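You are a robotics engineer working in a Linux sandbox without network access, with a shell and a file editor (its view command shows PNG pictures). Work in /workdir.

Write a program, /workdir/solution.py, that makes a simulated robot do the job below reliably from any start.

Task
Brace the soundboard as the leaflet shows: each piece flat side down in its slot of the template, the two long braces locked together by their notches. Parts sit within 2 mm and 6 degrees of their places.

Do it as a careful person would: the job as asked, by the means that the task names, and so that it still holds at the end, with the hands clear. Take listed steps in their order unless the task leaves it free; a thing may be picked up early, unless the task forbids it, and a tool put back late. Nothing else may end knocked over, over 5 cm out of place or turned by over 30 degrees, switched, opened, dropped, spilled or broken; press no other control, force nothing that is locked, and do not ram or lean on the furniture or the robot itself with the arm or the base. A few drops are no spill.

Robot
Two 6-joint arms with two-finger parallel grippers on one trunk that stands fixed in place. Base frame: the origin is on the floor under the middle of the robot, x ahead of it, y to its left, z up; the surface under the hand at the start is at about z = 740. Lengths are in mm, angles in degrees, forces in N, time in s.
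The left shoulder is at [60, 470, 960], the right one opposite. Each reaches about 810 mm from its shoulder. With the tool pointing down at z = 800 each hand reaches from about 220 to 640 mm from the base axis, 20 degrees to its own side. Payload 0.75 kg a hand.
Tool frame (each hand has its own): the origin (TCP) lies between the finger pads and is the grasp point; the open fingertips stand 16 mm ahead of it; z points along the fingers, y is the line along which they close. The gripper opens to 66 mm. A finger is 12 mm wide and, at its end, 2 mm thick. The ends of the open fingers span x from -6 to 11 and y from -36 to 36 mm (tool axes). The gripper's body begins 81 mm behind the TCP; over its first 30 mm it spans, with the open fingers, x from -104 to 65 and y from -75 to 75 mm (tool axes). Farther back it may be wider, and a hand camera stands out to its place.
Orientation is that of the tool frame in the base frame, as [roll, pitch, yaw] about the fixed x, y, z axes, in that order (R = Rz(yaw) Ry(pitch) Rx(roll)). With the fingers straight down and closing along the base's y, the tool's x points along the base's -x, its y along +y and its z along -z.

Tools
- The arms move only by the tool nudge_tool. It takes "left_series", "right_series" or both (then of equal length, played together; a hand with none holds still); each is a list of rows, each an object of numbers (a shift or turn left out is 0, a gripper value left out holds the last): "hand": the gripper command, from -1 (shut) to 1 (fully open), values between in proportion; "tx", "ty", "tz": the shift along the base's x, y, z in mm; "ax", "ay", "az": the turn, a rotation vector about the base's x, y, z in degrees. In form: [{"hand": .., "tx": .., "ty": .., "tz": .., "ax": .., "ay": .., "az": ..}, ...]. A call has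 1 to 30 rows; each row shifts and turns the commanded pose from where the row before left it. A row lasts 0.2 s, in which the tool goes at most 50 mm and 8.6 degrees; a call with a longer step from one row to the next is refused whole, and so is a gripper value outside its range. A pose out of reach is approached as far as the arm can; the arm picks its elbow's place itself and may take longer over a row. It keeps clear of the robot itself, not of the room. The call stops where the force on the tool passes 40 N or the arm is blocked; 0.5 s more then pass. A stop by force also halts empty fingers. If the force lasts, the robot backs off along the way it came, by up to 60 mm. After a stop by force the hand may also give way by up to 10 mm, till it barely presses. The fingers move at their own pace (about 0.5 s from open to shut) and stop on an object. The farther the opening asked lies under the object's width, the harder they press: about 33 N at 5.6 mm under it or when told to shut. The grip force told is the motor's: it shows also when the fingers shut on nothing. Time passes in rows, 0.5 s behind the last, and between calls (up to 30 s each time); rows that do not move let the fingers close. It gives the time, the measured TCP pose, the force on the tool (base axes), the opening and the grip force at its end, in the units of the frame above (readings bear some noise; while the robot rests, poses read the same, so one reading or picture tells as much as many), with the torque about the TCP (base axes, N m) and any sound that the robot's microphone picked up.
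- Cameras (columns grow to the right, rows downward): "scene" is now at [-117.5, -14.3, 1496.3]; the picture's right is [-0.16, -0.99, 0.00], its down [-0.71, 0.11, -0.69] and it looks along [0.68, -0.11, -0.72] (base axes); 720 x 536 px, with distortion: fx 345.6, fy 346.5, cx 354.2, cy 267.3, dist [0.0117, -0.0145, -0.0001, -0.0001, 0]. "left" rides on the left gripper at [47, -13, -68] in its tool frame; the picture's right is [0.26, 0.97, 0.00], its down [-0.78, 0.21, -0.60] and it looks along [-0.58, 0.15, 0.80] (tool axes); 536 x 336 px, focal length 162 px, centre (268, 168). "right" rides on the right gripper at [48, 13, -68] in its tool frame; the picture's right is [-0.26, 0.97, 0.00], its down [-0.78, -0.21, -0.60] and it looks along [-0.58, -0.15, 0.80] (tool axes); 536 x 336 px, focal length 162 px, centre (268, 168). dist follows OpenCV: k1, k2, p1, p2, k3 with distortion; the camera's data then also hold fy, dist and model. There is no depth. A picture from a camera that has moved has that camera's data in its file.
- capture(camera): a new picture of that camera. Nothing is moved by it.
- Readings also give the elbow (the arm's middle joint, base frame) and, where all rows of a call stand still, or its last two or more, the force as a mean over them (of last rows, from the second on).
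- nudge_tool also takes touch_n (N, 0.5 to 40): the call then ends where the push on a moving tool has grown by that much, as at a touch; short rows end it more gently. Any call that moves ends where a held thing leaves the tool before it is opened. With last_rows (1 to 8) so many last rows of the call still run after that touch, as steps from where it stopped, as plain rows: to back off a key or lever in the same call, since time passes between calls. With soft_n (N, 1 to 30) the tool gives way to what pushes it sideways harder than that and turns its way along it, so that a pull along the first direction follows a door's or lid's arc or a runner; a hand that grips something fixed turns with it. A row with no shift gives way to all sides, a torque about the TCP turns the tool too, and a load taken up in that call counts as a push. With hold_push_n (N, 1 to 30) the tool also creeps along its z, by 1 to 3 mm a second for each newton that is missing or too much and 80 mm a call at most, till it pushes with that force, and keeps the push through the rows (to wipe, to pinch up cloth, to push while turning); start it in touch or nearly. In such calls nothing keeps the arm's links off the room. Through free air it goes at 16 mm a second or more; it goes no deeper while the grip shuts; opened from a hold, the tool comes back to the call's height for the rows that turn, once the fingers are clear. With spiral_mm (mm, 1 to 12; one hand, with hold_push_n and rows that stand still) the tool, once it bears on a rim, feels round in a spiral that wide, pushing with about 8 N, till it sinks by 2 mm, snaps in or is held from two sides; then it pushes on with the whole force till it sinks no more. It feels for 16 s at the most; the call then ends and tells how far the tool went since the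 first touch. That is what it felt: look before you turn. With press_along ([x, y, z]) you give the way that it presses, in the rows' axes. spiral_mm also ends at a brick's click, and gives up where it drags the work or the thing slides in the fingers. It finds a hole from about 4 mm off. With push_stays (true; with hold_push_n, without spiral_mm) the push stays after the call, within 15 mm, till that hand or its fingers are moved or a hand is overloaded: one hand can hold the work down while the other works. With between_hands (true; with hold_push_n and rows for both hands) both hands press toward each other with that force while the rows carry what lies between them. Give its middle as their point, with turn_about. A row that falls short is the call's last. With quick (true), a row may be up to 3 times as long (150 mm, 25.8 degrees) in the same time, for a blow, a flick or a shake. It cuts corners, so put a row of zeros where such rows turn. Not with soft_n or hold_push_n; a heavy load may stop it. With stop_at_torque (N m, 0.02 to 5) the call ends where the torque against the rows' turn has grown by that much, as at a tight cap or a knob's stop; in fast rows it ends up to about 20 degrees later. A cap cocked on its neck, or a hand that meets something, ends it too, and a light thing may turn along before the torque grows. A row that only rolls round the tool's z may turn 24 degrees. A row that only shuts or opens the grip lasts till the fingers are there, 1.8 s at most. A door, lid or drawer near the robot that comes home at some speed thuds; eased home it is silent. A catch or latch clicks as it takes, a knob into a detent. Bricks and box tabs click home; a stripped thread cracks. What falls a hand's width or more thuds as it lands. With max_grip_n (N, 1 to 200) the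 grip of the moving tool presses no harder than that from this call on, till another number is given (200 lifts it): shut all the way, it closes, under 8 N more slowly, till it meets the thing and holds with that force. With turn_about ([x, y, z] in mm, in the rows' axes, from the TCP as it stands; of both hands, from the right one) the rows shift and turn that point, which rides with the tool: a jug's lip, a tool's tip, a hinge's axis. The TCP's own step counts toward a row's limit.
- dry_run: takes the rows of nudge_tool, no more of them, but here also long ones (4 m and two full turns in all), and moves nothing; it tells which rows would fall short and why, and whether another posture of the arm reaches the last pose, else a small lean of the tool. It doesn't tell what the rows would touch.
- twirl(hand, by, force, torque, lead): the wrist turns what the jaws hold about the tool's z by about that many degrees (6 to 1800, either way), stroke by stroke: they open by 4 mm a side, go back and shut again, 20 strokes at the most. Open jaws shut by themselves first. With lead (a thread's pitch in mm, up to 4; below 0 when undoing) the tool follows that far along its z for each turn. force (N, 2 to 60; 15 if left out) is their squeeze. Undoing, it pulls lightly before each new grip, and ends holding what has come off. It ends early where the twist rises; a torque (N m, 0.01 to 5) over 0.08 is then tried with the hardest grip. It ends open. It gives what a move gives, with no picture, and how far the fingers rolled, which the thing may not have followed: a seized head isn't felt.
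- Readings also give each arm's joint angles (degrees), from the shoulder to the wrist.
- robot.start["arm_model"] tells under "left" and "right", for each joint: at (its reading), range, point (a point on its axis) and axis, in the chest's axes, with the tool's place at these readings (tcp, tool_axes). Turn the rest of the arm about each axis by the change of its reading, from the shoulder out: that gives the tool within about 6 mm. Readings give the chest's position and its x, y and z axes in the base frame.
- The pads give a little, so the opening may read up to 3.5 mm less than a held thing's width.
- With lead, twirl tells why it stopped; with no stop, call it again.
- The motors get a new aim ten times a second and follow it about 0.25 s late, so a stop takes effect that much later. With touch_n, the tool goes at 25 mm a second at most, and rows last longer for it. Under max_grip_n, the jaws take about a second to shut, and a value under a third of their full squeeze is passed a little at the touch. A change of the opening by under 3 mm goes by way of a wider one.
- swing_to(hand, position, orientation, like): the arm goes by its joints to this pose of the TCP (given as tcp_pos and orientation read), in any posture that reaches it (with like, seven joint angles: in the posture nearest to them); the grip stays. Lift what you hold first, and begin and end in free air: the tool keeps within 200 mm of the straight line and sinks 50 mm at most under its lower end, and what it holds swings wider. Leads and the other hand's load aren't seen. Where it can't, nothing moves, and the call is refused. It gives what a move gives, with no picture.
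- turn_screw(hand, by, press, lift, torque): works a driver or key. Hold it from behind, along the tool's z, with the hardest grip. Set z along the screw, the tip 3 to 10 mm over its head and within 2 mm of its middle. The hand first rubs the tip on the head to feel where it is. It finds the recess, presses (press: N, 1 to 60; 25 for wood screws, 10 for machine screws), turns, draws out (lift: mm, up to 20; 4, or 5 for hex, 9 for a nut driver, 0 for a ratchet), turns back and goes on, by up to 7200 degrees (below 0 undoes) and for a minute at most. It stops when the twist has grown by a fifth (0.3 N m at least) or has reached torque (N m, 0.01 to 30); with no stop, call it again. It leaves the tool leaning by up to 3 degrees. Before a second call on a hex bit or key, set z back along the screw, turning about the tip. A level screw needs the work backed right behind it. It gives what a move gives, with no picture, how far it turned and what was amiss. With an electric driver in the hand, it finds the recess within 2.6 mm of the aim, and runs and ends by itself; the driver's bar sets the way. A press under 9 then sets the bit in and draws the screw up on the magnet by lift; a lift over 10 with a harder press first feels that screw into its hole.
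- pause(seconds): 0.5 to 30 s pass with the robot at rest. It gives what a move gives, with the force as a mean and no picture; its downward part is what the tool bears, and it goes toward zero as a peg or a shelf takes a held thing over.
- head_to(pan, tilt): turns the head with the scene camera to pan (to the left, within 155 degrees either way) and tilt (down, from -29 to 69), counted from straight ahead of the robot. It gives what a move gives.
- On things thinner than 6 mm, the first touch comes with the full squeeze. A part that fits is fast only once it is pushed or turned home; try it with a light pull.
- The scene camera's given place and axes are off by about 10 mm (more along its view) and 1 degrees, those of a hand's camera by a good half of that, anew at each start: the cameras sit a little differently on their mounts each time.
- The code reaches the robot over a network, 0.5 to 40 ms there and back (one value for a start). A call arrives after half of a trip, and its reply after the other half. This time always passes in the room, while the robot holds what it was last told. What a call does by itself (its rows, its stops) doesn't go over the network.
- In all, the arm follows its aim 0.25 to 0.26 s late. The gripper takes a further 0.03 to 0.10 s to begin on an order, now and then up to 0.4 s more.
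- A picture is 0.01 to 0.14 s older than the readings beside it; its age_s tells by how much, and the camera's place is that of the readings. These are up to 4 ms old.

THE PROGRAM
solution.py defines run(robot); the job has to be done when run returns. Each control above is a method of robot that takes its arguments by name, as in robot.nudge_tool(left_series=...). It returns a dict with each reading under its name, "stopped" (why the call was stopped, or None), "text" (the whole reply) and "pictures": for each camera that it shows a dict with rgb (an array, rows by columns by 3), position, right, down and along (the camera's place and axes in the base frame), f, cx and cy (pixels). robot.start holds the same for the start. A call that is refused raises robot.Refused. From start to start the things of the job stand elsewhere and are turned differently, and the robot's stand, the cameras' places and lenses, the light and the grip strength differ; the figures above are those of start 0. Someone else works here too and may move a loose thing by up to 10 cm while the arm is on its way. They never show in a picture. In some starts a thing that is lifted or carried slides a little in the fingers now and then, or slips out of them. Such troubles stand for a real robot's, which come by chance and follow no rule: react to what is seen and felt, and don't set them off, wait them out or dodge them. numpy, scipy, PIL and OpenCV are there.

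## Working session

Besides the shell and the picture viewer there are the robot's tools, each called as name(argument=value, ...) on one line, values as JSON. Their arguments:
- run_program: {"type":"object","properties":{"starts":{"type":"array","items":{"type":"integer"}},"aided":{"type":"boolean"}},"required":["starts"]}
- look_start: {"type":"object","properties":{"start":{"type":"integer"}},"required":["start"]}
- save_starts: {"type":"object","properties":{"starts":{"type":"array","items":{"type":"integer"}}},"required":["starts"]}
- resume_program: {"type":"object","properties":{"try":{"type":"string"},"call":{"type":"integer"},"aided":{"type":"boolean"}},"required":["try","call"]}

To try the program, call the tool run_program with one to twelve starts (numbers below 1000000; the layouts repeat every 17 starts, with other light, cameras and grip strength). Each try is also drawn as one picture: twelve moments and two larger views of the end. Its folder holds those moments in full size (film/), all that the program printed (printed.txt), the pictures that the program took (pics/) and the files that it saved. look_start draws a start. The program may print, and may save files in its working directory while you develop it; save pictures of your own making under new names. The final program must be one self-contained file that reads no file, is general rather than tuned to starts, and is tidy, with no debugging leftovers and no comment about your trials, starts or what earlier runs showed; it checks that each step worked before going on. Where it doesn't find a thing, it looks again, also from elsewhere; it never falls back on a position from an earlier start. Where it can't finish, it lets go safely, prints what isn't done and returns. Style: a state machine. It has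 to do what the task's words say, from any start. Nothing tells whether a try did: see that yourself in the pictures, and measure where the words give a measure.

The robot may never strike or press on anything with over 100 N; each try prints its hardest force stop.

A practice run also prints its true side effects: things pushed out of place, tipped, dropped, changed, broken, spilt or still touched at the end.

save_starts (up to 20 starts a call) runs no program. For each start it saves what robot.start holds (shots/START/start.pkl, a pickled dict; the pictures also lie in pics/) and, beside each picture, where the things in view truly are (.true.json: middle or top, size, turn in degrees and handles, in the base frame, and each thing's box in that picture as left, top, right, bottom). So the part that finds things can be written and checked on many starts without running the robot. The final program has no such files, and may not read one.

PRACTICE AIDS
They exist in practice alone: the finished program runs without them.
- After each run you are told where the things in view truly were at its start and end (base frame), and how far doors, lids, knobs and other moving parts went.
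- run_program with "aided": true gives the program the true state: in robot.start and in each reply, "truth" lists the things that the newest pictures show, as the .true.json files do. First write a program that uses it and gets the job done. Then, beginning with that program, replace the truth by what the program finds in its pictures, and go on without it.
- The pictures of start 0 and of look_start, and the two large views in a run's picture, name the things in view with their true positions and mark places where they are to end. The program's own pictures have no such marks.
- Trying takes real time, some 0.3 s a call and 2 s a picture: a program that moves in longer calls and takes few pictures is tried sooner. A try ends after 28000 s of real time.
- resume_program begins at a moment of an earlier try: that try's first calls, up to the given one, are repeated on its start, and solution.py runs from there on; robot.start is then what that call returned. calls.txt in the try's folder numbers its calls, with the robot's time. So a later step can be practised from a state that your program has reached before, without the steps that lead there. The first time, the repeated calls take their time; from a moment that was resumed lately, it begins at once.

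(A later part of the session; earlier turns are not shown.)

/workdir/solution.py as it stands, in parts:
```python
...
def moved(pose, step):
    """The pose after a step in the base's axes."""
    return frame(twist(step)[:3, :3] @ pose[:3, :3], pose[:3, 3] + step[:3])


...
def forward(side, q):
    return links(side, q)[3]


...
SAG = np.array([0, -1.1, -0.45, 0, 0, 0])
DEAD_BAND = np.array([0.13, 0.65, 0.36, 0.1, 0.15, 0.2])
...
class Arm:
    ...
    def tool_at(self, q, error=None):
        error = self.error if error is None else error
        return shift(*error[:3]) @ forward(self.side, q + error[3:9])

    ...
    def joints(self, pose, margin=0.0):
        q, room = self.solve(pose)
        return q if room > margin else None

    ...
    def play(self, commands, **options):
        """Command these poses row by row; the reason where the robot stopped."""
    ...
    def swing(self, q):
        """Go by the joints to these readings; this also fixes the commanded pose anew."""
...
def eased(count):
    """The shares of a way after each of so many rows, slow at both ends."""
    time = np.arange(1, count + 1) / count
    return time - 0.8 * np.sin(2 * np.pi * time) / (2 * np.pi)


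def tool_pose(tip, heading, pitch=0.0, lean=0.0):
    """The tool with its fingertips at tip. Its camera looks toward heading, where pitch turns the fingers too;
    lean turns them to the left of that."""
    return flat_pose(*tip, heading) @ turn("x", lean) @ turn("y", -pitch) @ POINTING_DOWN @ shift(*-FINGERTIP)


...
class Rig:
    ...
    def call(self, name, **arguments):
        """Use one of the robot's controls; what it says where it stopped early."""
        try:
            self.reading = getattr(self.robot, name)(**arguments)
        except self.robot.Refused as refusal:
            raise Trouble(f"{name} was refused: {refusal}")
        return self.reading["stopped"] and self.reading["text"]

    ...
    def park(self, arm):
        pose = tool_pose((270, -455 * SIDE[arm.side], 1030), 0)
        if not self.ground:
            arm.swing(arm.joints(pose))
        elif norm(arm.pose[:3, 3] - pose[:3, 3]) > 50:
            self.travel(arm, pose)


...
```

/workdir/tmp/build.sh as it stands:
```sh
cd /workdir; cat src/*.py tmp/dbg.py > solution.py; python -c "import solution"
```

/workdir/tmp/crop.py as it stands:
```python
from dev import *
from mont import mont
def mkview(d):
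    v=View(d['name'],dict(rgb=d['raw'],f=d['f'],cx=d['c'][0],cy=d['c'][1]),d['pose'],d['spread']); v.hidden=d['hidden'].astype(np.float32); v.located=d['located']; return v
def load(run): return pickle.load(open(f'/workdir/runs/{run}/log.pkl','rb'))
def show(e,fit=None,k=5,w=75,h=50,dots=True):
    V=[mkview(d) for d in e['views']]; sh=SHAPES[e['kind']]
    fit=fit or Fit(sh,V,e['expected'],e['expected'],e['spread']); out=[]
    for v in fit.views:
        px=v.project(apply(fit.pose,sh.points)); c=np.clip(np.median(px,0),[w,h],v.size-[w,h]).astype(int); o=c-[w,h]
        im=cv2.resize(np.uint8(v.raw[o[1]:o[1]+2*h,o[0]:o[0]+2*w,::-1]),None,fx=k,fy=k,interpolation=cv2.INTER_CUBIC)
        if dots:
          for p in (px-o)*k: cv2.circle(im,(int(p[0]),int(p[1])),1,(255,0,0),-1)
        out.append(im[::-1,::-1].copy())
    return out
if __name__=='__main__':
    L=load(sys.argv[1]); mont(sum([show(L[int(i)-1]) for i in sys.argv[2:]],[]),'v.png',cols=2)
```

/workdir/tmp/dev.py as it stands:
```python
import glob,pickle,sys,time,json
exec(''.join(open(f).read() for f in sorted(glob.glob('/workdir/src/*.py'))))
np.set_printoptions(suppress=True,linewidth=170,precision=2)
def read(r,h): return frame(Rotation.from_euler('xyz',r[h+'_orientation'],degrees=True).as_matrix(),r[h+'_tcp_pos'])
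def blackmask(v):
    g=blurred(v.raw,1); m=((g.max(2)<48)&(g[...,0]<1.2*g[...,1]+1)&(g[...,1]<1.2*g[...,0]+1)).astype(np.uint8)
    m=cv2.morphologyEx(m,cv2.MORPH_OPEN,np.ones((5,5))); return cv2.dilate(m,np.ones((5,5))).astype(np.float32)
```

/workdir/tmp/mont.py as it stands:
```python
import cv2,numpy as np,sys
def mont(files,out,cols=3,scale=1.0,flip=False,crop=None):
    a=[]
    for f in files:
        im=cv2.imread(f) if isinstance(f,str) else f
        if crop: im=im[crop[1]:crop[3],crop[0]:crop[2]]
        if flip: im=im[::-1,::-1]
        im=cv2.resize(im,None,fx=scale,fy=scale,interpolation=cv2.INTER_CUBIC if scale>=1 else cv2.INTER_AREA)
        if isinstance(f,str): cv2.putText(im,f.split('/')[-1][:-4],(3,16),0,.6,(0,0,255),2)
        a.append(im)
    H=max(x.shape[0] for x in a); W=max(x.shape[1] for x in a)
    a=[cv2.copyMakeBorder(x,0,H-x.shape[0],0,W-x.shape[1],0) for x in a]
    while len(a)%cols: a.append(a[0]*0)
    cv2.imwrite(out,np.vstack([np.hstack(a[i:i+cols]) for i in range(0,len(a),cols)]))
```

```bash
cd /workdir
cat > tmp/lg.sh <<'EOF'
grep -E "^(TAKE|Setback|STOP|SOUND|Not done|All |cpu|NOTE)|^  (CHECK|notch|${2:-XXX})" /workdir/runs/$1/printed.txt | cut -c1-${3:-190}
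EOF
bash tmp/lg.sh 012_start3 "grasp|seen|down"; echo; bash tmp/lg.sh 012_start0 "grasp|seen|down"
```

```text
TAKE bridge plate [ 562.5 -460.1  738.6] yaw -1 tilt 0 right along 0 heading 0 pitch 10 askew [0. 0. 0.] -> bridge plate lean 0 call 49 t 156.0 cpu 24 wall 199
  grasp    [-0.3  -0.74 -0.26  0.25 -0.09  0.03] F [-4.7 -0.1  0.1] open 45.3 call 59
  seen     [-0.26  2.64  3.17  0.98  0.41  0.18] F [ 0.6  0.7 -0.5] open 31.0 call 75
Setback: the bridge plate didn't go in
  seen     [-0.13 -0.68  3.63  0.17 -0.04  0.52] F [0.6 1.  1.2] open 31.0 call 93
Setback: the bridge plate didn't go in
  seen     [-0.08 -0.77  5.01  0.17  3.11 -0.  ] F [-6.5 -7.1 -0.2] open 31.0 call 111
Setback: the bridge plate didn't go in
  seen     [ 1.08 -1.15  3.56 -0.86 -1.17  0.27] F [2.8 4.2 1.2] open 31.0 call 129
Setback: the bridge plate didn't go in
  seen     [-1.21  1.93  3.46  0.98  0.02 -0.4 ] F [-3.  -3.1 -1.1] open 31.0 call 147
Setback: the bridge plate didn't go in
  seen     [-2.44 -2.54  3.97  0.05 -0.3   1.15] F [ 0.1 -1.8 -0.7] open 31.0 call 164
Setback: the bridge plate didn't go in
  seen     [  9.55 -13.43   4.12  -0.9   -0.33  -1.7 ] F [-4.  -4.  -0.4] open 31.0 call 182
Setback: the bridge plate didn't go in
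  seen     [0.06 0.92 4.37 0.06 0.35 0.09] F [ 5.   5.6 -2.2] open 31.0 call 197
Setback: the bridge plate didn't go in
  seen     [ 0.12  0.01  4.79 -0.04 -5.15  0.45] F [-2.2 -1.6  0.4] open 31.0 call 214
  CHECK bridge plate [ 0.05  0.41 -0.1 ] [-0.    0.27 -0.27 -0.19 -0.16  0.19]
  notch True 1.52
  notch False 0.08
TAKE notched long brace [508.2 202.8 740.2] yaw 4 tilt 0 left along -40 heading 0 pitch 28 askew [0. 0. 0.] -> notched long brace lean 0 call 227 t 510.2 cpu 36 wall 678
  grasp    [1.77 0.27 0.3  0.1  0.09 0.23] F [ 2.5 -3.2 -3.3] open 21.6 call 240
  seen     [ 1.3  -0.07 -0.86 -0.28  0.05  0.  ] F [ 3.6 -6.1 -0.3] open 7.0 call 259
  CHECK notched long brace [ 1.1   0.47 -0.46] [ 1.09 -0.27 -0.61 -0.23 -0.05 -0.08]
  notch True 0.02
  notch False 1.36
TAKE lapped long brace [499.4 243.1 739.7] yaw 178 tilt 0 left along 0 heading 180 pitch 0 askew [0. 0. 0.] -> [312.  98. 740.] lean 0 call 272 t 592.5 cpu 38 wall 776
  grasp    [-0.27 -0.15 -0.95 -0.05  0.15  0.15] F [-0.5 -0.2 -3.5] open 20.8 call 286
  down     [-0.33 -1.31 -0.42 -0.05 -0.02 -0.26] F [ 0.3 -2.7 11.1] open 6.7 call 294
  notch True 0.04
  notch False 0.54
TAKE lapped long brace [310.3  99.1 740.3] yaw -90 tilt 0 right along 0 heading 180 pitch 10 askew [0. 0. 0.] -> lapped long brace lean 0 call 304 t 661.0 cpu 40 wall 853
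  grasp    [ 2.51  0.67  1.04 -0.14  0.85  0.36] F [-2.8 -7.   1.8] open 21.0 call 320
  notch    [ 1.27 -1.05  6.4   7.86 -0.05  0.24] F [ 2.4 -1.   4.5] open 7.0 call 334
  notch    [ 1.53 -0.47  5.54  7.79 -0.26 -0.35] F [0.3 1.5 3.2] open 7.0 call 335
  notch    [-0.87 -0.71  4.39  7.76 -0.36  0.33] F [-1.3 -2.   1.9] open 7.0 call 336
  seen     [ 0.55 -0.33 -0.35  0.31  0.01  0.05] F [3.1 2.9 0.3] open 7.0 call 341
  CHECK lapped long brace [ 0.75  0.33 -0.15] [ 0.74 -0.09 -0.43  0.94  0.08  0.1 ]
TAKE long tone bar [536.3 306.8 739.8] yaw 2 tilt 0 left along -12 heading 0 pitch 10 askew [0. 0. 0.] -> long tone bar lean 0 call 352 t 759.0 cpu 44 wall 958
  grasp    [-1.81 -1.08 -0.18  0.4  -0.42  0.16] F [ 3.8 -2.3 -1.4] open 21.3 call 361
  seen     [-1.27 -0.61  0.42 -0.33  0.04 -0.07] F [-4.8  6.  -1.5] open 6.5 call 375
  CHECK long tone bar [1.07 0.88 0.63] [-1.05 -0.54  0.28 -0.54  0.18  0.2 ]
TAKE short tone bar [389.9 419.  740.1] yaw 147 tilt 0 left along 0 heading 180 pitch 10 askew [0. 0. 0.] -> short tone bar lean 0 call 387 t 828.0 cpu 47 wall 1027
  grasp    [ 0.04  0.1   0.34  0.04 -0.01  0.04] F [-0.9  0.1  3.2] open 20.6 call 395
  seen     [-1.61 -0.09  1.26  0.1   1.07 -0.09] F [ 3.8 -3.1  2.3] open 6.9 call 410
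Setback: the short tone bar didn't go in
  seen     [ 0.61  0.75  0.59  0.99 -0.07 -0.2 ] F [ 10.8 -11.1  -0.7] open 6.9 call 428
  CHECK short tone bar [1.23 0.19 0.37] [ 1.22  0.06  0.23  0.31 -0.1  -0.11]
TAKE finger brace [ 653.8 -375.6  739.5] yaw 147 tilt 0 right along 0 heading 180 pitch 10 askew [0. 0. 0.] -> far lower finger brace lean -8 call 439 t 937.2 cpu 52 wall 1151
  grasp    [ 2.27 -0.81  2.16  0.34  0.6  -0.44] F [-4.4 -0.2  1.8] open 20.2 call 449
  seen     [-1.1  -0.75  4.45 -8.45 -0.02  0.74] F [-5.7 -3.7  0.2] open 5.8 call 467
Setback: the finger brace didn't go in
  seen     [-0.62 -1.07  1.24 -9.36  0.31  0.33] F [ 6.9  5.6 -0.9] open 5.8 call 480
  CHECK far lower finger brace [ 0.53  0.34 -0.76] [-0.52  0.28 -0.84  0.21  0.18  0.14]
TAKE finger brace [ 607.  -542.3  739.2] yaw 166 tilt 0 right along 0 heading 180 pitch 0 askew [0. 0. 0.] -> near lower finger brace lean 0 call 491 t 1041.8 cpu 58 wall 1275
  grasp    [ 0.    0.45  0.44 -0.02 -0.19 -0.08] F [ 1.9 -0.2  1.7] open 20.4 call 498
  seen     [-1.07  0.38 -0.89 -0.04 -0.13 -0.06] F [2.9 3.4 0.1] open 6.1 call 517
  CHECK near lower finger brace [0.78 0.29 0.07] [-0.77  0.28 -0.26 -0.45 -0.8  -0.03]
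TAKE finger brace [ 657.2 -466.6  739.4] yaw 46 tilt 0 right along 0 heading 0 pitch 10 askew [0. 0. 0.] -> far upper finger brace lean 0 call 528 t 1112.5 cpu 62 wall 1359
  grasp    [ 1.44  1.59 -0.28 -0.27  0.1  -0.12] F [-11.6   0.4   1.3] open 20.1 call 541
  seen     [0.68 0.07 0.32 0.41 1.24 0.03] F [1.7 0.5 1. ] open 5.7 call 555
  CHECK far upper finger brace [0.76 0.05 0.42] [ 0.76  0.03  0.16 -0.04  0.7  -0.05]
TAKE finger brace [ 712.3 -309.3  739.4] yaw 76 tilt 0 right along 0 heading 0 pitch 20 askew [14.  1. 11.] -> near upper finger brace lean 0 call 565 t 1172.8 cpu 64 wall 1423
  grasp    [-1.35 -1.12 -1.75  0.1   0.03  0.07] F [-14.6  -2.1   1.6] open 20.0 call 578
Setback: the fingers missed the finger brace
TAKE finger brace [ 717.4 -312.   739.5] yaw 73 tilt 1 right along 0 heading 0 pitch 28 askew [16.  1.  9.] -> near upper finger brace lean 0 call 589 t 1213.0 cpu 66 wall 1469
  grasp    [ 0.6   0.35  0.91  0.02 -0.22  0.3 ] F [ 2.2 -0.4  1.7] open 20.2 call 599
  seen     [ 0.44 -0.02  0.83 -0.79 -1.42  0.07] F [ 3.5  0.4 -1.1] open 6.2 call 616
  CHECK near upper finger brace [0.41 0.34 0.18] [ 0.39  0.21 -0.05  0.87  0.46  0.34]
TAKE flat neck brace [ 400.6 -480.5  753.1] yaw 11 tilt 1 right along 0 heading 0 pitch 0 askew [0. 0. 0.] -> flat neck brace lean 0 call 634 t 1303.7 cpu 71 wall 1591
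  grasp    [ 0.31  0.29  0.5   0.    0.04 -0.24] F [-4.4  1.7  1.8] open 30.9 call 646
  seen     [-0.64 -0.35  2.62 -0.14  1.28 -0.02] F [-2.4 -0.8 -0.8] open 16.6 call 660
  CHECK flat neck brace [0.36 0.31 0.17] [ 0.34 -0.14 -0.26  0.04 -0.4  -0.16]
TAKE thick cross bar [ 470.5 -355.3  739.7] yaw 9 tilt 1 right along 0 heading 0 pitch 0 askew [0. 0. 0.] -> thick cross bar lean 0 call 670 t 1366.0 cpu 74 wall 1661
  grasp    [-3.36  1.4  -1.01 -0.42 -0.62  0.2 ] F [2.1 1.4 1.3] open 24.0 call 678
  seen     [ 1.51  0.39 -1.02 -0.04  0.44 -0.15] F [-2.  -1.7 -1. ] open 9.9 call 697
  CHECK thick cross bar [1.16 0.44 0.16] [ 1.16  0.42 -0.24 -0.64  0.22 -0.01]
All pieces are in their slots.
cpu 77 wall 1736

TAKE bridge plate [ 453.4 -453.   746.5] yaw 80 tilt 0 right along 0 heading 0 pitch 20 askew [0. 0. 0.] -> bridge plate lean 0 call 51 t 173.2 cpu 31 wall 220
STOP 60 nudge_tool stopped in row 3 (right hand): the force on the tool passed its limit at 42 N (the readings are from after the stop); the commanded pose is now the measured one | clock: 1
Setback: the right arm was stopped: clock: 195.5
TAKE bridge plate [ 453.6 -452.6  746. ] yaw 80 tilt 0 right along 12 heading 180 pitch 10 askew [0. 0. 0.] -> bridge plate lean 0 call 77 t 247.9 cpu 35 wall 297
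  grasp    [ 0.06  2.26 -4.4  -0.5   0.17  0.11] F [-6.6 -0.8 33.4] open 46.2 call 91
Setback: the fingers missed the bridge plate
TAKE bridge plate [ 479.1 -459.7  746.4] yaw 59 tilt 0 right along -12 heading 0 pitch 20 askew [0. 0. 0.] -> bridge plate lean 0 call 111 t 337.4 cpu 42 wall 383
STOP 122 nudge_tool stopped in row 3 (right hand): the force on the tool passed its limit at 42 N (the readings are from after the stop); the commanded pose is now the measured one | clock: 
Setback: the right arm was stopped: clock: 362.3
TAKE bridge plate [ 480.5 -459.1  746.4] yaw 60 tilt 0 right along 24 heading 180 pitch 10 askew [0. 0. 0.] -> bridge plate lean 0 call 140 t 416.4 cpu 46 wall 462
  grasp    [ 0.02 -0.34 -0.07  0.09  0.03 -0.03] F [ 5.   1.2 -2.2] open 44.7 call 150
  seen     [ 0.05 -2.3   3.67 -1.77  0.14 -0.52] F [-5.2 -6.1  0.1] open 30.9 call 169
Setback: the bridge plate didn't go in
  seen     [ 0.92  0.69  8.77  0.14  9.87 -0.37] F [-0.6 -0.8  0. ] open 30.9 call 187
Setback: the bridge plate didn't go in
  seen     [-0.7   1.54  3.89  0.57  1.7   0.2 ] F [ 5.5 10.1  1.2] open 30.9 call 205
Setback: the bridge plate didn't go in
  seen     [-0.01  1.27  4.53 -0.88  2.05 -1.05] F [-2.3 -3.7 -1.3] open 30.9 call 223
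Setback: the bridge plate didn't go in
  seen     [ 0.36  0.72  9.97  0.06 11.86 -0.49] F [-2.3 -1.6  0.2] open 30.9 call 240
  CHECK bridge plate [0.21 0.31 0.26] [-0.18  0.22  0.16  0.03  0.12  0.12]
  notch True 1.48
  notch False 0.03
TAKE notched long brace [547.2 176.5 740.4] yaw -7 tilt 0 left along -40 heading 0 pitch 28 askew [0. 0. 0.] -> notched long brace lean 0 call 251 t 634.0 cpu 55 wall 752
  grasp    [-0.73  0.42 -0.   -0.11 -0.23 -0.35] F [ 2.9 -2.1 -1.4] open 21.4 call 261
  seen     [-0.29  0.84 -0.64 -0.18  0.03  0.14] F [-4.1  5.4 -1.5] open 7.0 call 279
  CHECK notched long brace [ 0.27  0.74 -0.41] [ 0.26  0.37 -0.71 -0.26  0.11  0.15]
  notch True 1.28
  notch False 0.76
STOP 312 nudge_tool stopped in row 7 (right hand): the force on the tool passed its limit at 44 N (the readings are from after the stop); the commanded pose is now the measured one | clock: 
Setback: the right arm was stopped: clock: 773.2
cpu 65 wall 926
```

View /workdir/runs/012_start3/film.png

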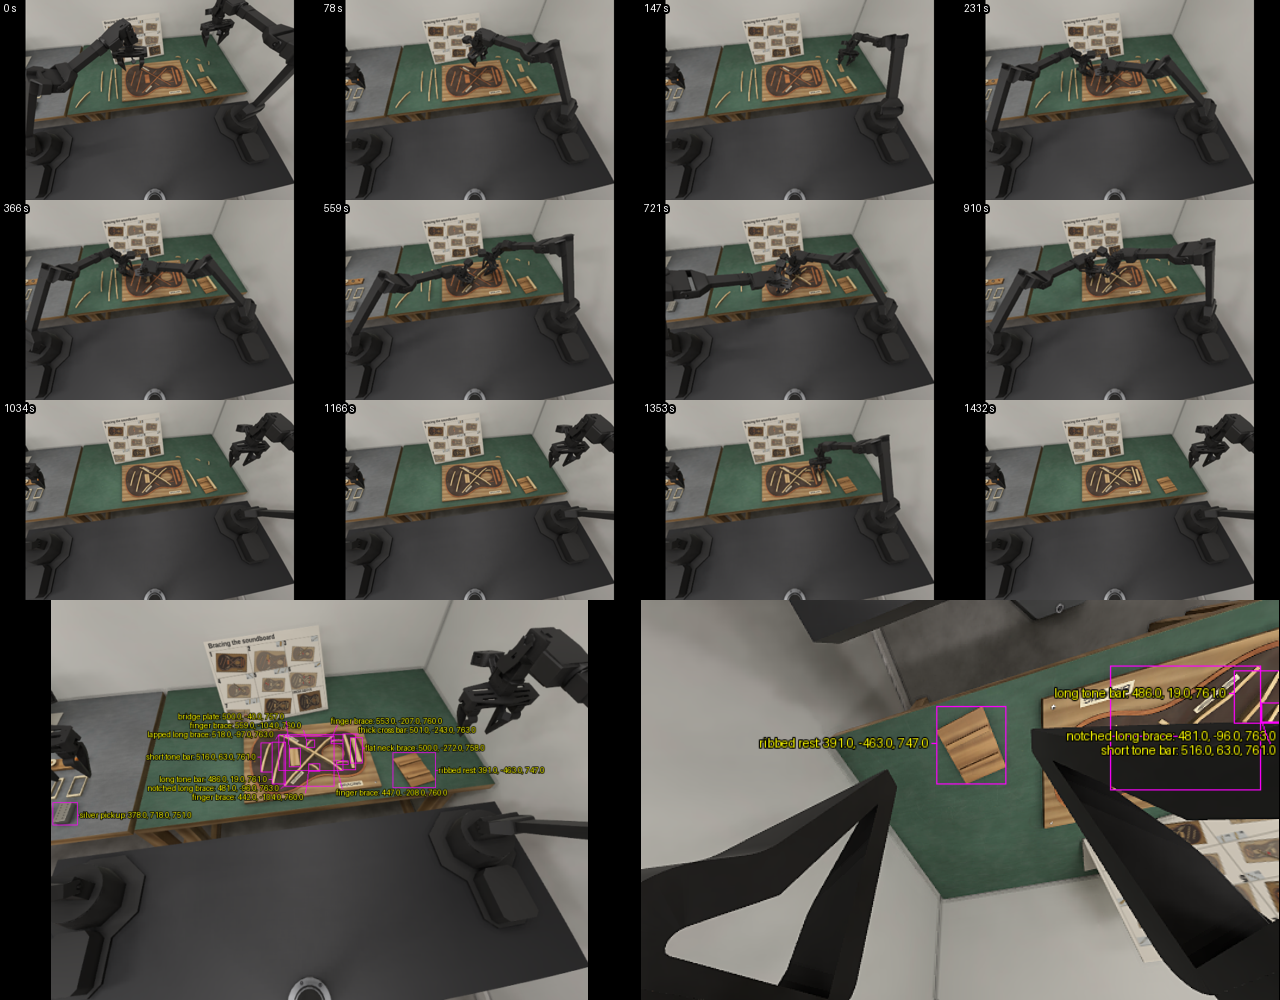

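```bash
cd /workdir; bash tmp/lg.sh 012_start6 "grasp|seen|down" 170; echo; bash tmp/lg.sh 012_start9 "grasp|seen|down|hover" 170 | head -70; sed -n 300,313p runs/012_start0/calls.txt | tr '\n' ';'
```

```text
TAKE bridge plate [ 536.3 -362.3  749.6] yaw 35 tilt 12 right along 0 heading 0 pitch 35 askew [0. 0. 0.] -> [465. 100. 758.] lean 0 call 48 t 153.2 cpu 24 wall 193
  grasp    [ 0.3  -0.33 -0.13 -0.1  -0.12 -0.06] F [2.6 1.2 0. ] open 44.9 call 55
  down     [-0.36 -1.18  0.14 -0.52  0.16 -0.04] F [-1.1 -3.6  7.8] open 30.5 call 62
TAKE bridge plate [465.6  97.4 757.9] yaw 45 tilt 0 left along 0 heading 0 pitch 28 askew [0. 0. 0.] -> bridge plate lean 0 call 79 t 234.3 cpu 28 wall 287
  grasp    [ 0.67  0.58  0.62 -0.16  0.06  0.07] F [ 4.6 -6.1  0.9] open 44.9 call 88
  seen     [ 0.64  0.39  3.32  0.12 -3.44  0.45] F [-2.3  3.4 -0.2] open 30.7 call 106
  CHECK bridge plate [ 0.74  0.27 -0.33] [ 0.66  0.05 -0.41 -0.04 -0.1   0.3 ]
  notch True 0.39
  notch False 0.18
TAKE notched long brace [528.4 278.9 740.4] yaw 0 tilt 0 left along -20 heading 0 pitch 20 askew [0. 0. 0.] -> notched long brace lean 0 call 119 t 312.8 cpu 31 wall 373
  grasp    [-0.42  0.08 -0.84 -0.02  0.38  0.02] F [ 0.4 -0.6  2.7] open 21.1 call 124
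  seen     [-0.7  -1.38  2.12  0.05  0.08  0.34] F [ 6.  -5.5 -1.4] open 6.7 call 142
Setback: the notched long brace didn't go in
  seen     [-0.65  0.02 -0.52 -0.65 -0.07 -0.06] F [ 4.8 -3.9  2.1] open 6.7 call 157
  CHECK notched long brace [ 0.69  0.18 -0.22] [-0.69 -0.07 -0.61 -0.98 -0.12 -0.04]
  notch True 1.0
  notch False 0.4
Setback: the lapped long brace isn't to be found
cpu 80 wall 1088

TAKE bridge plate [ 449.2 -371.   751.7] yaw 52 tilt 14 right along 0 heading 0 pitch 28 askew [0. 0. 0.] -> bridge plate lean 0 call 49 t 156.1 cpu 23 wall 195
  grasp    [-0.15 -0.6   0.22  0.22  0.04  0.09] F [-1.9 -0.7  2.4] open 45.0 call 59
  hover    [ 2.37  1.2  10.75  2.42 -6.18 -0.14] F [1.  2.7 1.3] open 30.9 call 71
  seen     [-0.62 -0.48  4.19 -0.52 -3.71 -0.17] F [ 5.5  9.6 -0.6] open 30.9 call 76
  CHECK bridge plate [0.3  0.11 0.03] [-0.29 -0.07 -0.05 -0.06 -0.08 -0.05]
  notch True 1.3
  notch False 0.05
TAKE notched long brace [497.8 226.1 740.3] yaw -4 tilt 0 left along -20 heading 0 pitch 20 askew [0. 0. 0.] -> notched long brace lean 0 call 89 t 244.6 cpu 25 wall 304
  grasp    [-0.35  0.46  0.02 -0.18  0.14  0.19] F [-3.9  3.1  3.2] open 20.5 call 96
Setback: the notched long brace doesn't show where it should be
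Setback: the notched long brace doesn't show where it should be
  hover    [ 2.39  2.22  7.34 11.73 -0.52 -0.36] F [-7.8 10.3  1.4] open 7.2 call 118
  seen     [ 1.8   0.03  1.55  0.28 -0.56 -0.05] F [ 6.6 -9.1 -3. ] open 7.2 call 123
Setback: the notched long brace didn't go in
  hover    [-2.45  1.45  7.7  11.47  0.44 -0.14] F [-2.3  4.6  0.4] open 7.2 call 134
  seen     [-0.8  -0.01  0.13  0.61  0.12  0.03] F [-2.4  2.5 -0.1] open 7.2 call 139
  CHECK notched long brace [1.02 0.35 0.58] [-1.02 -0.26  0.23 -0.46  0.12 -0.04]
  notch True 0.02
  notch False 0.68
TAKE lapped long brace [490.7 264.7 740.3] yaw -0 tilt 0 left along 0 heading 0 pitch 0 askew [0. 0. 0.] -> [314.  10. 740.] lean 0 call 152 t 392.7 cpu 32 wall 506
  grasp    [-0.9   0.09 -1.46  0.12 -0.16  0.07] F [ 2.3  0.4 -3.2] open 20.8 call 161
  down     [0.09 1.34 0.11 0.19 0.04 0.34] F [-4.4  8.   7.4] open 7.0 call 169
  notch True 0.09
  notch False 0.12
TAKE lapped long brace [315.7  10.7 740.5] yaw -90 tilt 0 right along 0 heading 180 pitch 10 askew [0. 0. 0.] -> lapped long brace lean 0 call 178 t 447.2 cpu 34 wall 569
  grasp    [ 0.32 -0.61 -0.33  0.15 -0.04  0.11] F [ 5.1  7.6 -3.2] open 21.5 call 187
  hover    [-2.19  1.31 18.53  7.95  0.39 -0.04] F [ 3.3  2.2 -3. ] open 6.9 call 200
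  notch    [ 0.37 -1.85  7.88  7.96 -0.08  0.4 ] F [-1.2 -5.6  6.4] open 6.9 call 201
  notch    [-1.   -0.39  2.92  7.84  0.52  0.4 ] F [11.3 10.7  4.5] open 6.9 call 202
  seen     [-0.2  -0.42 -0.4  -0.44 -0.07  0.07] F [8.5 9.5 0.2] open 6.9 call 207
  CHECK lapped long brace [ 0.14  1.   -0.22] [ 0.13 -0.45 -0.32 -0.29  0.03  0.22]
TAKE long tone bar [424.7 312.  740.5] yaw 167 tilt 0 left along 0 heading 180 pitch 10 askew [0. 0. 0.] -> long tone bar lean 0 call 219 t 532.4 cpu 37 wall 674
  grasp    [ 0.15 -0.68  0.28  0.14 -0.04  0.08] F [-2.  -0.2 -0.9] open 20.9 call 231
  hover    [-1.76  1.78  7.08 11.45  0.59  0.1 ] F [ 2.4 -1.8 -2.9] open 6.7 call 241
  seen     [ 0.64  0.04 -0.56 -0.1  -0.09  0.  ] F [ 0.  -1.   0.1] open 6.7 call 246
  CHECK long tone bar [ 0.56  0.1  -0.43] [ 0.56  0.07 -0.59 -0.45 -0.08  0.02]
TAKE short tone bar [632.8 391.6 740. ] yaw 38 tilt 1 left along 0 heading 0 pitch 10 askew [0. 0. 0.] -> short tone bar lean 0 call 258 t 610.7 cpu 40 wall 762
  grasp    [-0.86 -0.91 -0.82  0.28 -0.11 -0.04] F [10.9 -1.7 -3.3] open 20.9 call 269
  hover    [  2.02  -2.02   7.84 -11.51  -1.01  -0.13] F [ 9.1 -5.1 -3.2] open 7.1 call 280
  seen     [-0.52  0.59 -1.23  0.26  0.13 -0.08] F [ 0.9 -0.2 -1.6] open 7.1 call 285
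  CHECK short tone bar [ 0.52  1.   -0.09] [-0.51 -0.76 -0.2  -0.64  0.05 -0.19]
TAKE finger brace [ 654.6 -410.6  739.9] yaw 143 tilt 1 right along 0 heading 180 pitch 10 askew [0. 0. 0.] -> far lower finger brace lean -14 call 297 t 691.1 cpu 45 wal
  grasp    [ 0.35 -0.49 -0.37  0.18  0.01  0.11] F [ 6.4  0.5 -3.3] open 19.9 call 310
  hover    [  1.89  -1.09   7.3  -14.04  -2.55  -0.04] F [1.3 1.6 2.1] open 5.8 call 320
  seen     [ -0.38   0.2    1.36 -13.53  -0.36  -0.22] F [ 3.7  3.4 -0.2] open 5.8 call 325
  CHECK far lower finger brace [0.85 0.66 1.71] [ 0.71  0.17  0.11  1.29 -3.96  1.29]
Setback: the finger brace isn't seated
TAKE finger brace [ 514.8 -451.1  740. ] yaw 168 tilt 0 right along 0 heading 180 pitch 0 askew [0. 0. 0.] -> [ 313. -150.  740.] lean 0 call 339 t 766.2 cpu 49 wall 941
  grasp    [-0.79  0.27 -0.48 -0.07 -0.11 -0.15] F [ 1.5  0.6 -3.6] open 20.2 call 351
  down     [ 0.1  -0.32  0.17 -0.03 -0.08  0.07] F [-2.1 -4.3  6.2] open 5.8 call 359
TAKE finger brace [ 312.8 -150.2  740.2] yaw -90 tilt 0 left along 0 heading 0 pitch 41 askew [0. 0. 0.] -> far lower finger brace lean 0 call 367 t 816.4 cpu 51 wall 988
  grasp    [-0.22 -0.6  -0.32  0.12 -0.23 -0.16] F [ 1.4 -0.8  1.4] open 19.9 call 379
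  hover    [  2.32  -1.28  11.   -13.57  -2.67   0.49] F [ 9.1 -7.9  0.8] open 6.1 call 392
  seen     [ 1.38 13.14  2.47  0.78 -0.51  1.06] F [ 4.  -3.4  3.8] open 6.0 call 397
Setback: the finger brace didn't go in
  hover    [ 2.7   3.34  8.89 13.61 -2.64 -0.21] F [-8.8 10.4  3.8] open 6.0 call 410
  seen     [-2.99 -7.02  2.14  0.38 -0.68 -1.03] F [-6.3  6.5  1.4] open 6.0 call 415
Setback: the finger brace didn't go in
  hover    [  2.65  -1.54   9.82 -13.37  -2.8    0.38] F [10.4 -9.8 -1.7] open 6.0 call 429
  seen     [-0.88 -2.49  8.83  0.34 -0.14 -0.24] F [-4.5  4.6  2.6] open 6.0 call 434
Setback: the finger brace didn't go in
  hover    [  2.67  -5.35   8.94 -13.84  -2.77   0.14] F [-4.1  0.9  7.9] open 6.0 call 447
  seen     [-5.84 -7.86  3.49  0.6   1.14 -0.61] F [ 3.6 -5.   4.5] open 6.0 call 452
Setback: the finger brace didn't go in
  hover    [  4.02  -1.62  11.79 -13.73  -3.05   0.38] F [-2.2  3.2  9. ] open 6.0 call 465
  seen     [-2.47  2.65  9.76  0.87 -0.39  0.17] F [-2.1  2.5  4.9] open 6.0 call 470
Setback: the finger brace didn't go in
Setback: the left arm can't reach there
Setback: the left arm finds no way
Setback: the left arm finds no way
300 755.1 s nudge_tool;301 755.1 s capture;302 763.0 s nudge_tool;303 763.0 s capture;304 767.1 s nudge_tool;305 767.2 s capture;306 768.4 s nudge_tool;307 768.4 s capture;308 769.5 s nudge_tool;309 770.4 s nudge_tool;310 770.4 s capture;311 771.3 s nudge_tool;312 773.2 s nudge_tool;313 775.3 s nudge_tool;
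```

```bash
cd /workdir; cat > tmp/exp3.py <<'EOF'
import pickle
def run(robot):
    rig = Rig(robot); L = []; rnd = np.random.default_rng(0)
    for arm in rig.arms: rig.park(arm)
    for arm, tip, hd, p in ((rig.arms[0], (480, 80, 830), -45, 10), (rig.arms[1], (620, -150, 830), 30, 30)):
        q0 = arm.joints(tool_pose(tip, hd, p)); arm.swing(q0)
        for i in range(75):
            mode = i % 3
            goal = arm.joints(moved(arm.tool_at(q0), np.r_[rnd.normal(0, 1.5, 3), rnd.normal(0, 0.3, 3)]), -9)
            start = arm.q; way = np.sign(goal - start); lead = SAG + way * DEAD_BAND
            aims = [start + (goal - start) * t + lead for t in eased(3)]
            if mode: aims += [aims[-1] - np.array([0, (0.35, 0.8)[mode - 1] * way[1], 0, 0, 0, 0]), aims[-1]]
            arm.play([forward(arm.side, a) for a in aims + aims[-1:]])
            q1 = arm.q
            if i % 5 == 0: rig.call("pause", seconds=1.5)
            L.append((arm.side, mode, start, goal, aims[-1], q1, arm.q))
    pickle.dump(L, open("log.pkl", "wb"))
EOF
cat src/[a-k]*.py tmp/exp3.py > solution.py
```

```text
(no output)
```

run_program(starts=[0])

```text
start 0: the program ran to its end; ended at 306 s after 184 calls; force stops 0; side effects: none; picture: runs/013_start0/film.png
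truly, at the start (base frame, mm): notched long brace middle [539.0, 185.0, 748.0], turned -7.0 degrees; lapped long brace middle [576.0, 250.0, 748.0], turned 177.0 degrees; thick cross bar middle [444.0, -362.0, 748.0], turned -4.0 degrees; long tone bar middle [509.0, 359.0, 746.0], turned -13.0 degrees; short tone bar middle [390.0, 303.0, 746.0], turned 2.0 degrees; finger brace middle [667.0, -399.0, 745.0], turned 130.0 degrees; finger brace middle [588.0, -372.0, 745.0], turned -75.0 degrees; finger brace middle [525.0, -488.0, 745.0], turned -170.0 degrees; finger brace middle [630.0, -508.0, 745.0], turned 44.0 degrees; bridge plate middle [452.0, -444.0, 748.0], turned -99.0 degrees; flat neck brace middle [381.0, -496.0, 757.0], turned -16.0 degrees; ribbed rest middle [390.0, -466.0, 747.0], turned -106.0 degrees
truly, at the end (base frame, mm): notched long brace middle [539.0, 185.0, 748.0], turned -7.0 degrees; lapped long brace middle [576.0, 250.0, 748.0], turned 177.0 degrees; thick cross bar middle [444.0, -362.0, 748.0], turned -4.0 degrees; long tone bar middle [509.0, 359.0, 746.0], turned -13.0 degrees; short tone bar middle [390.0, 303.0, 746.0], turned 2.0 degrees; finger brace middle [667.0, -399.0, 745.0], turned 130.0 degrees; finger brace middle [588.0, -372.0, 745.0], turned -75.0 degrees; finger brace middle [525.0, -488.0, 745.0], turned -170.0 degrees; finger brace middle [630.0, -508.0, 745.0], turned 44.0 degrees; bridge plate middle [452.0, -444.0, 748.0], turned -99.0 degrees; flat neck brace middle [381.0, -496.0, 757.0], turned -16.0 degrees; leaflet middle [829.0, -190.0, 873.0], turned -97.0 degrees; ribbed rest middle [390.0, -466.0, 747.0], turned -106.0 degrees
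```

```bash
cd /workdir; ls; ls src tmp runs; wc -l src/*.py
```

```text
pics
runs
shots
solution.py
src
start0
tmp
runs:
002_start1
003_start0
004_start0
005_start0
006_start0
006_start13
006_start4
007_start0
008_start0
009_start10
009_start14
009_start6
009_start7
010_start0
011_start3
012_start0
012_start3
012_start6
012_start9
013_start0

src:
a_geo.py
b_kin.py
c_view.py
d_template.py
e_solid.py
f_piece.py
g_arm.py
h_bench.py
i_rig.py
j_plan.py
k_skill.py
l_job.py

tmp:
CAL.pkl
D.pkl
TP.pkl
V.pkl
V4.pkl
VM.pkl
base.py
build.sh
cam.py
crop.py
db.py
dbg.py
dev.py
exp1.py
exp2.py
exp3.py
g.py
kin.py
lg.sh
mont.py
pt.py
sheet.py
sheet0.png
sheet1.png
sheet2.png
t1.py
t10.py
t11.py
t12.py
t13.py
t14.py
t15.py
t16.py
t17.py
t18.py
t19.py
t2.py
t20.py
t21.py
t3.py
t4.py
t5.py
t6.py
t7.py
t8.py
t9.py
tb.py
tb2.py
v.png
v2.png
  102 src/a_geo.py
   46 src/b_kin.py
  141 src/c_view.py
  208 src/d_template.py
   89 src/e_solid.py
  222 src/f_piece.py
  252 src/g_arm.py
  129 src/h_bench.py
  156 src/i_rig.py
  119 src/j_plan.py
  225 src/k_skill.py
  150 src/l_job.py
 1839 total
```

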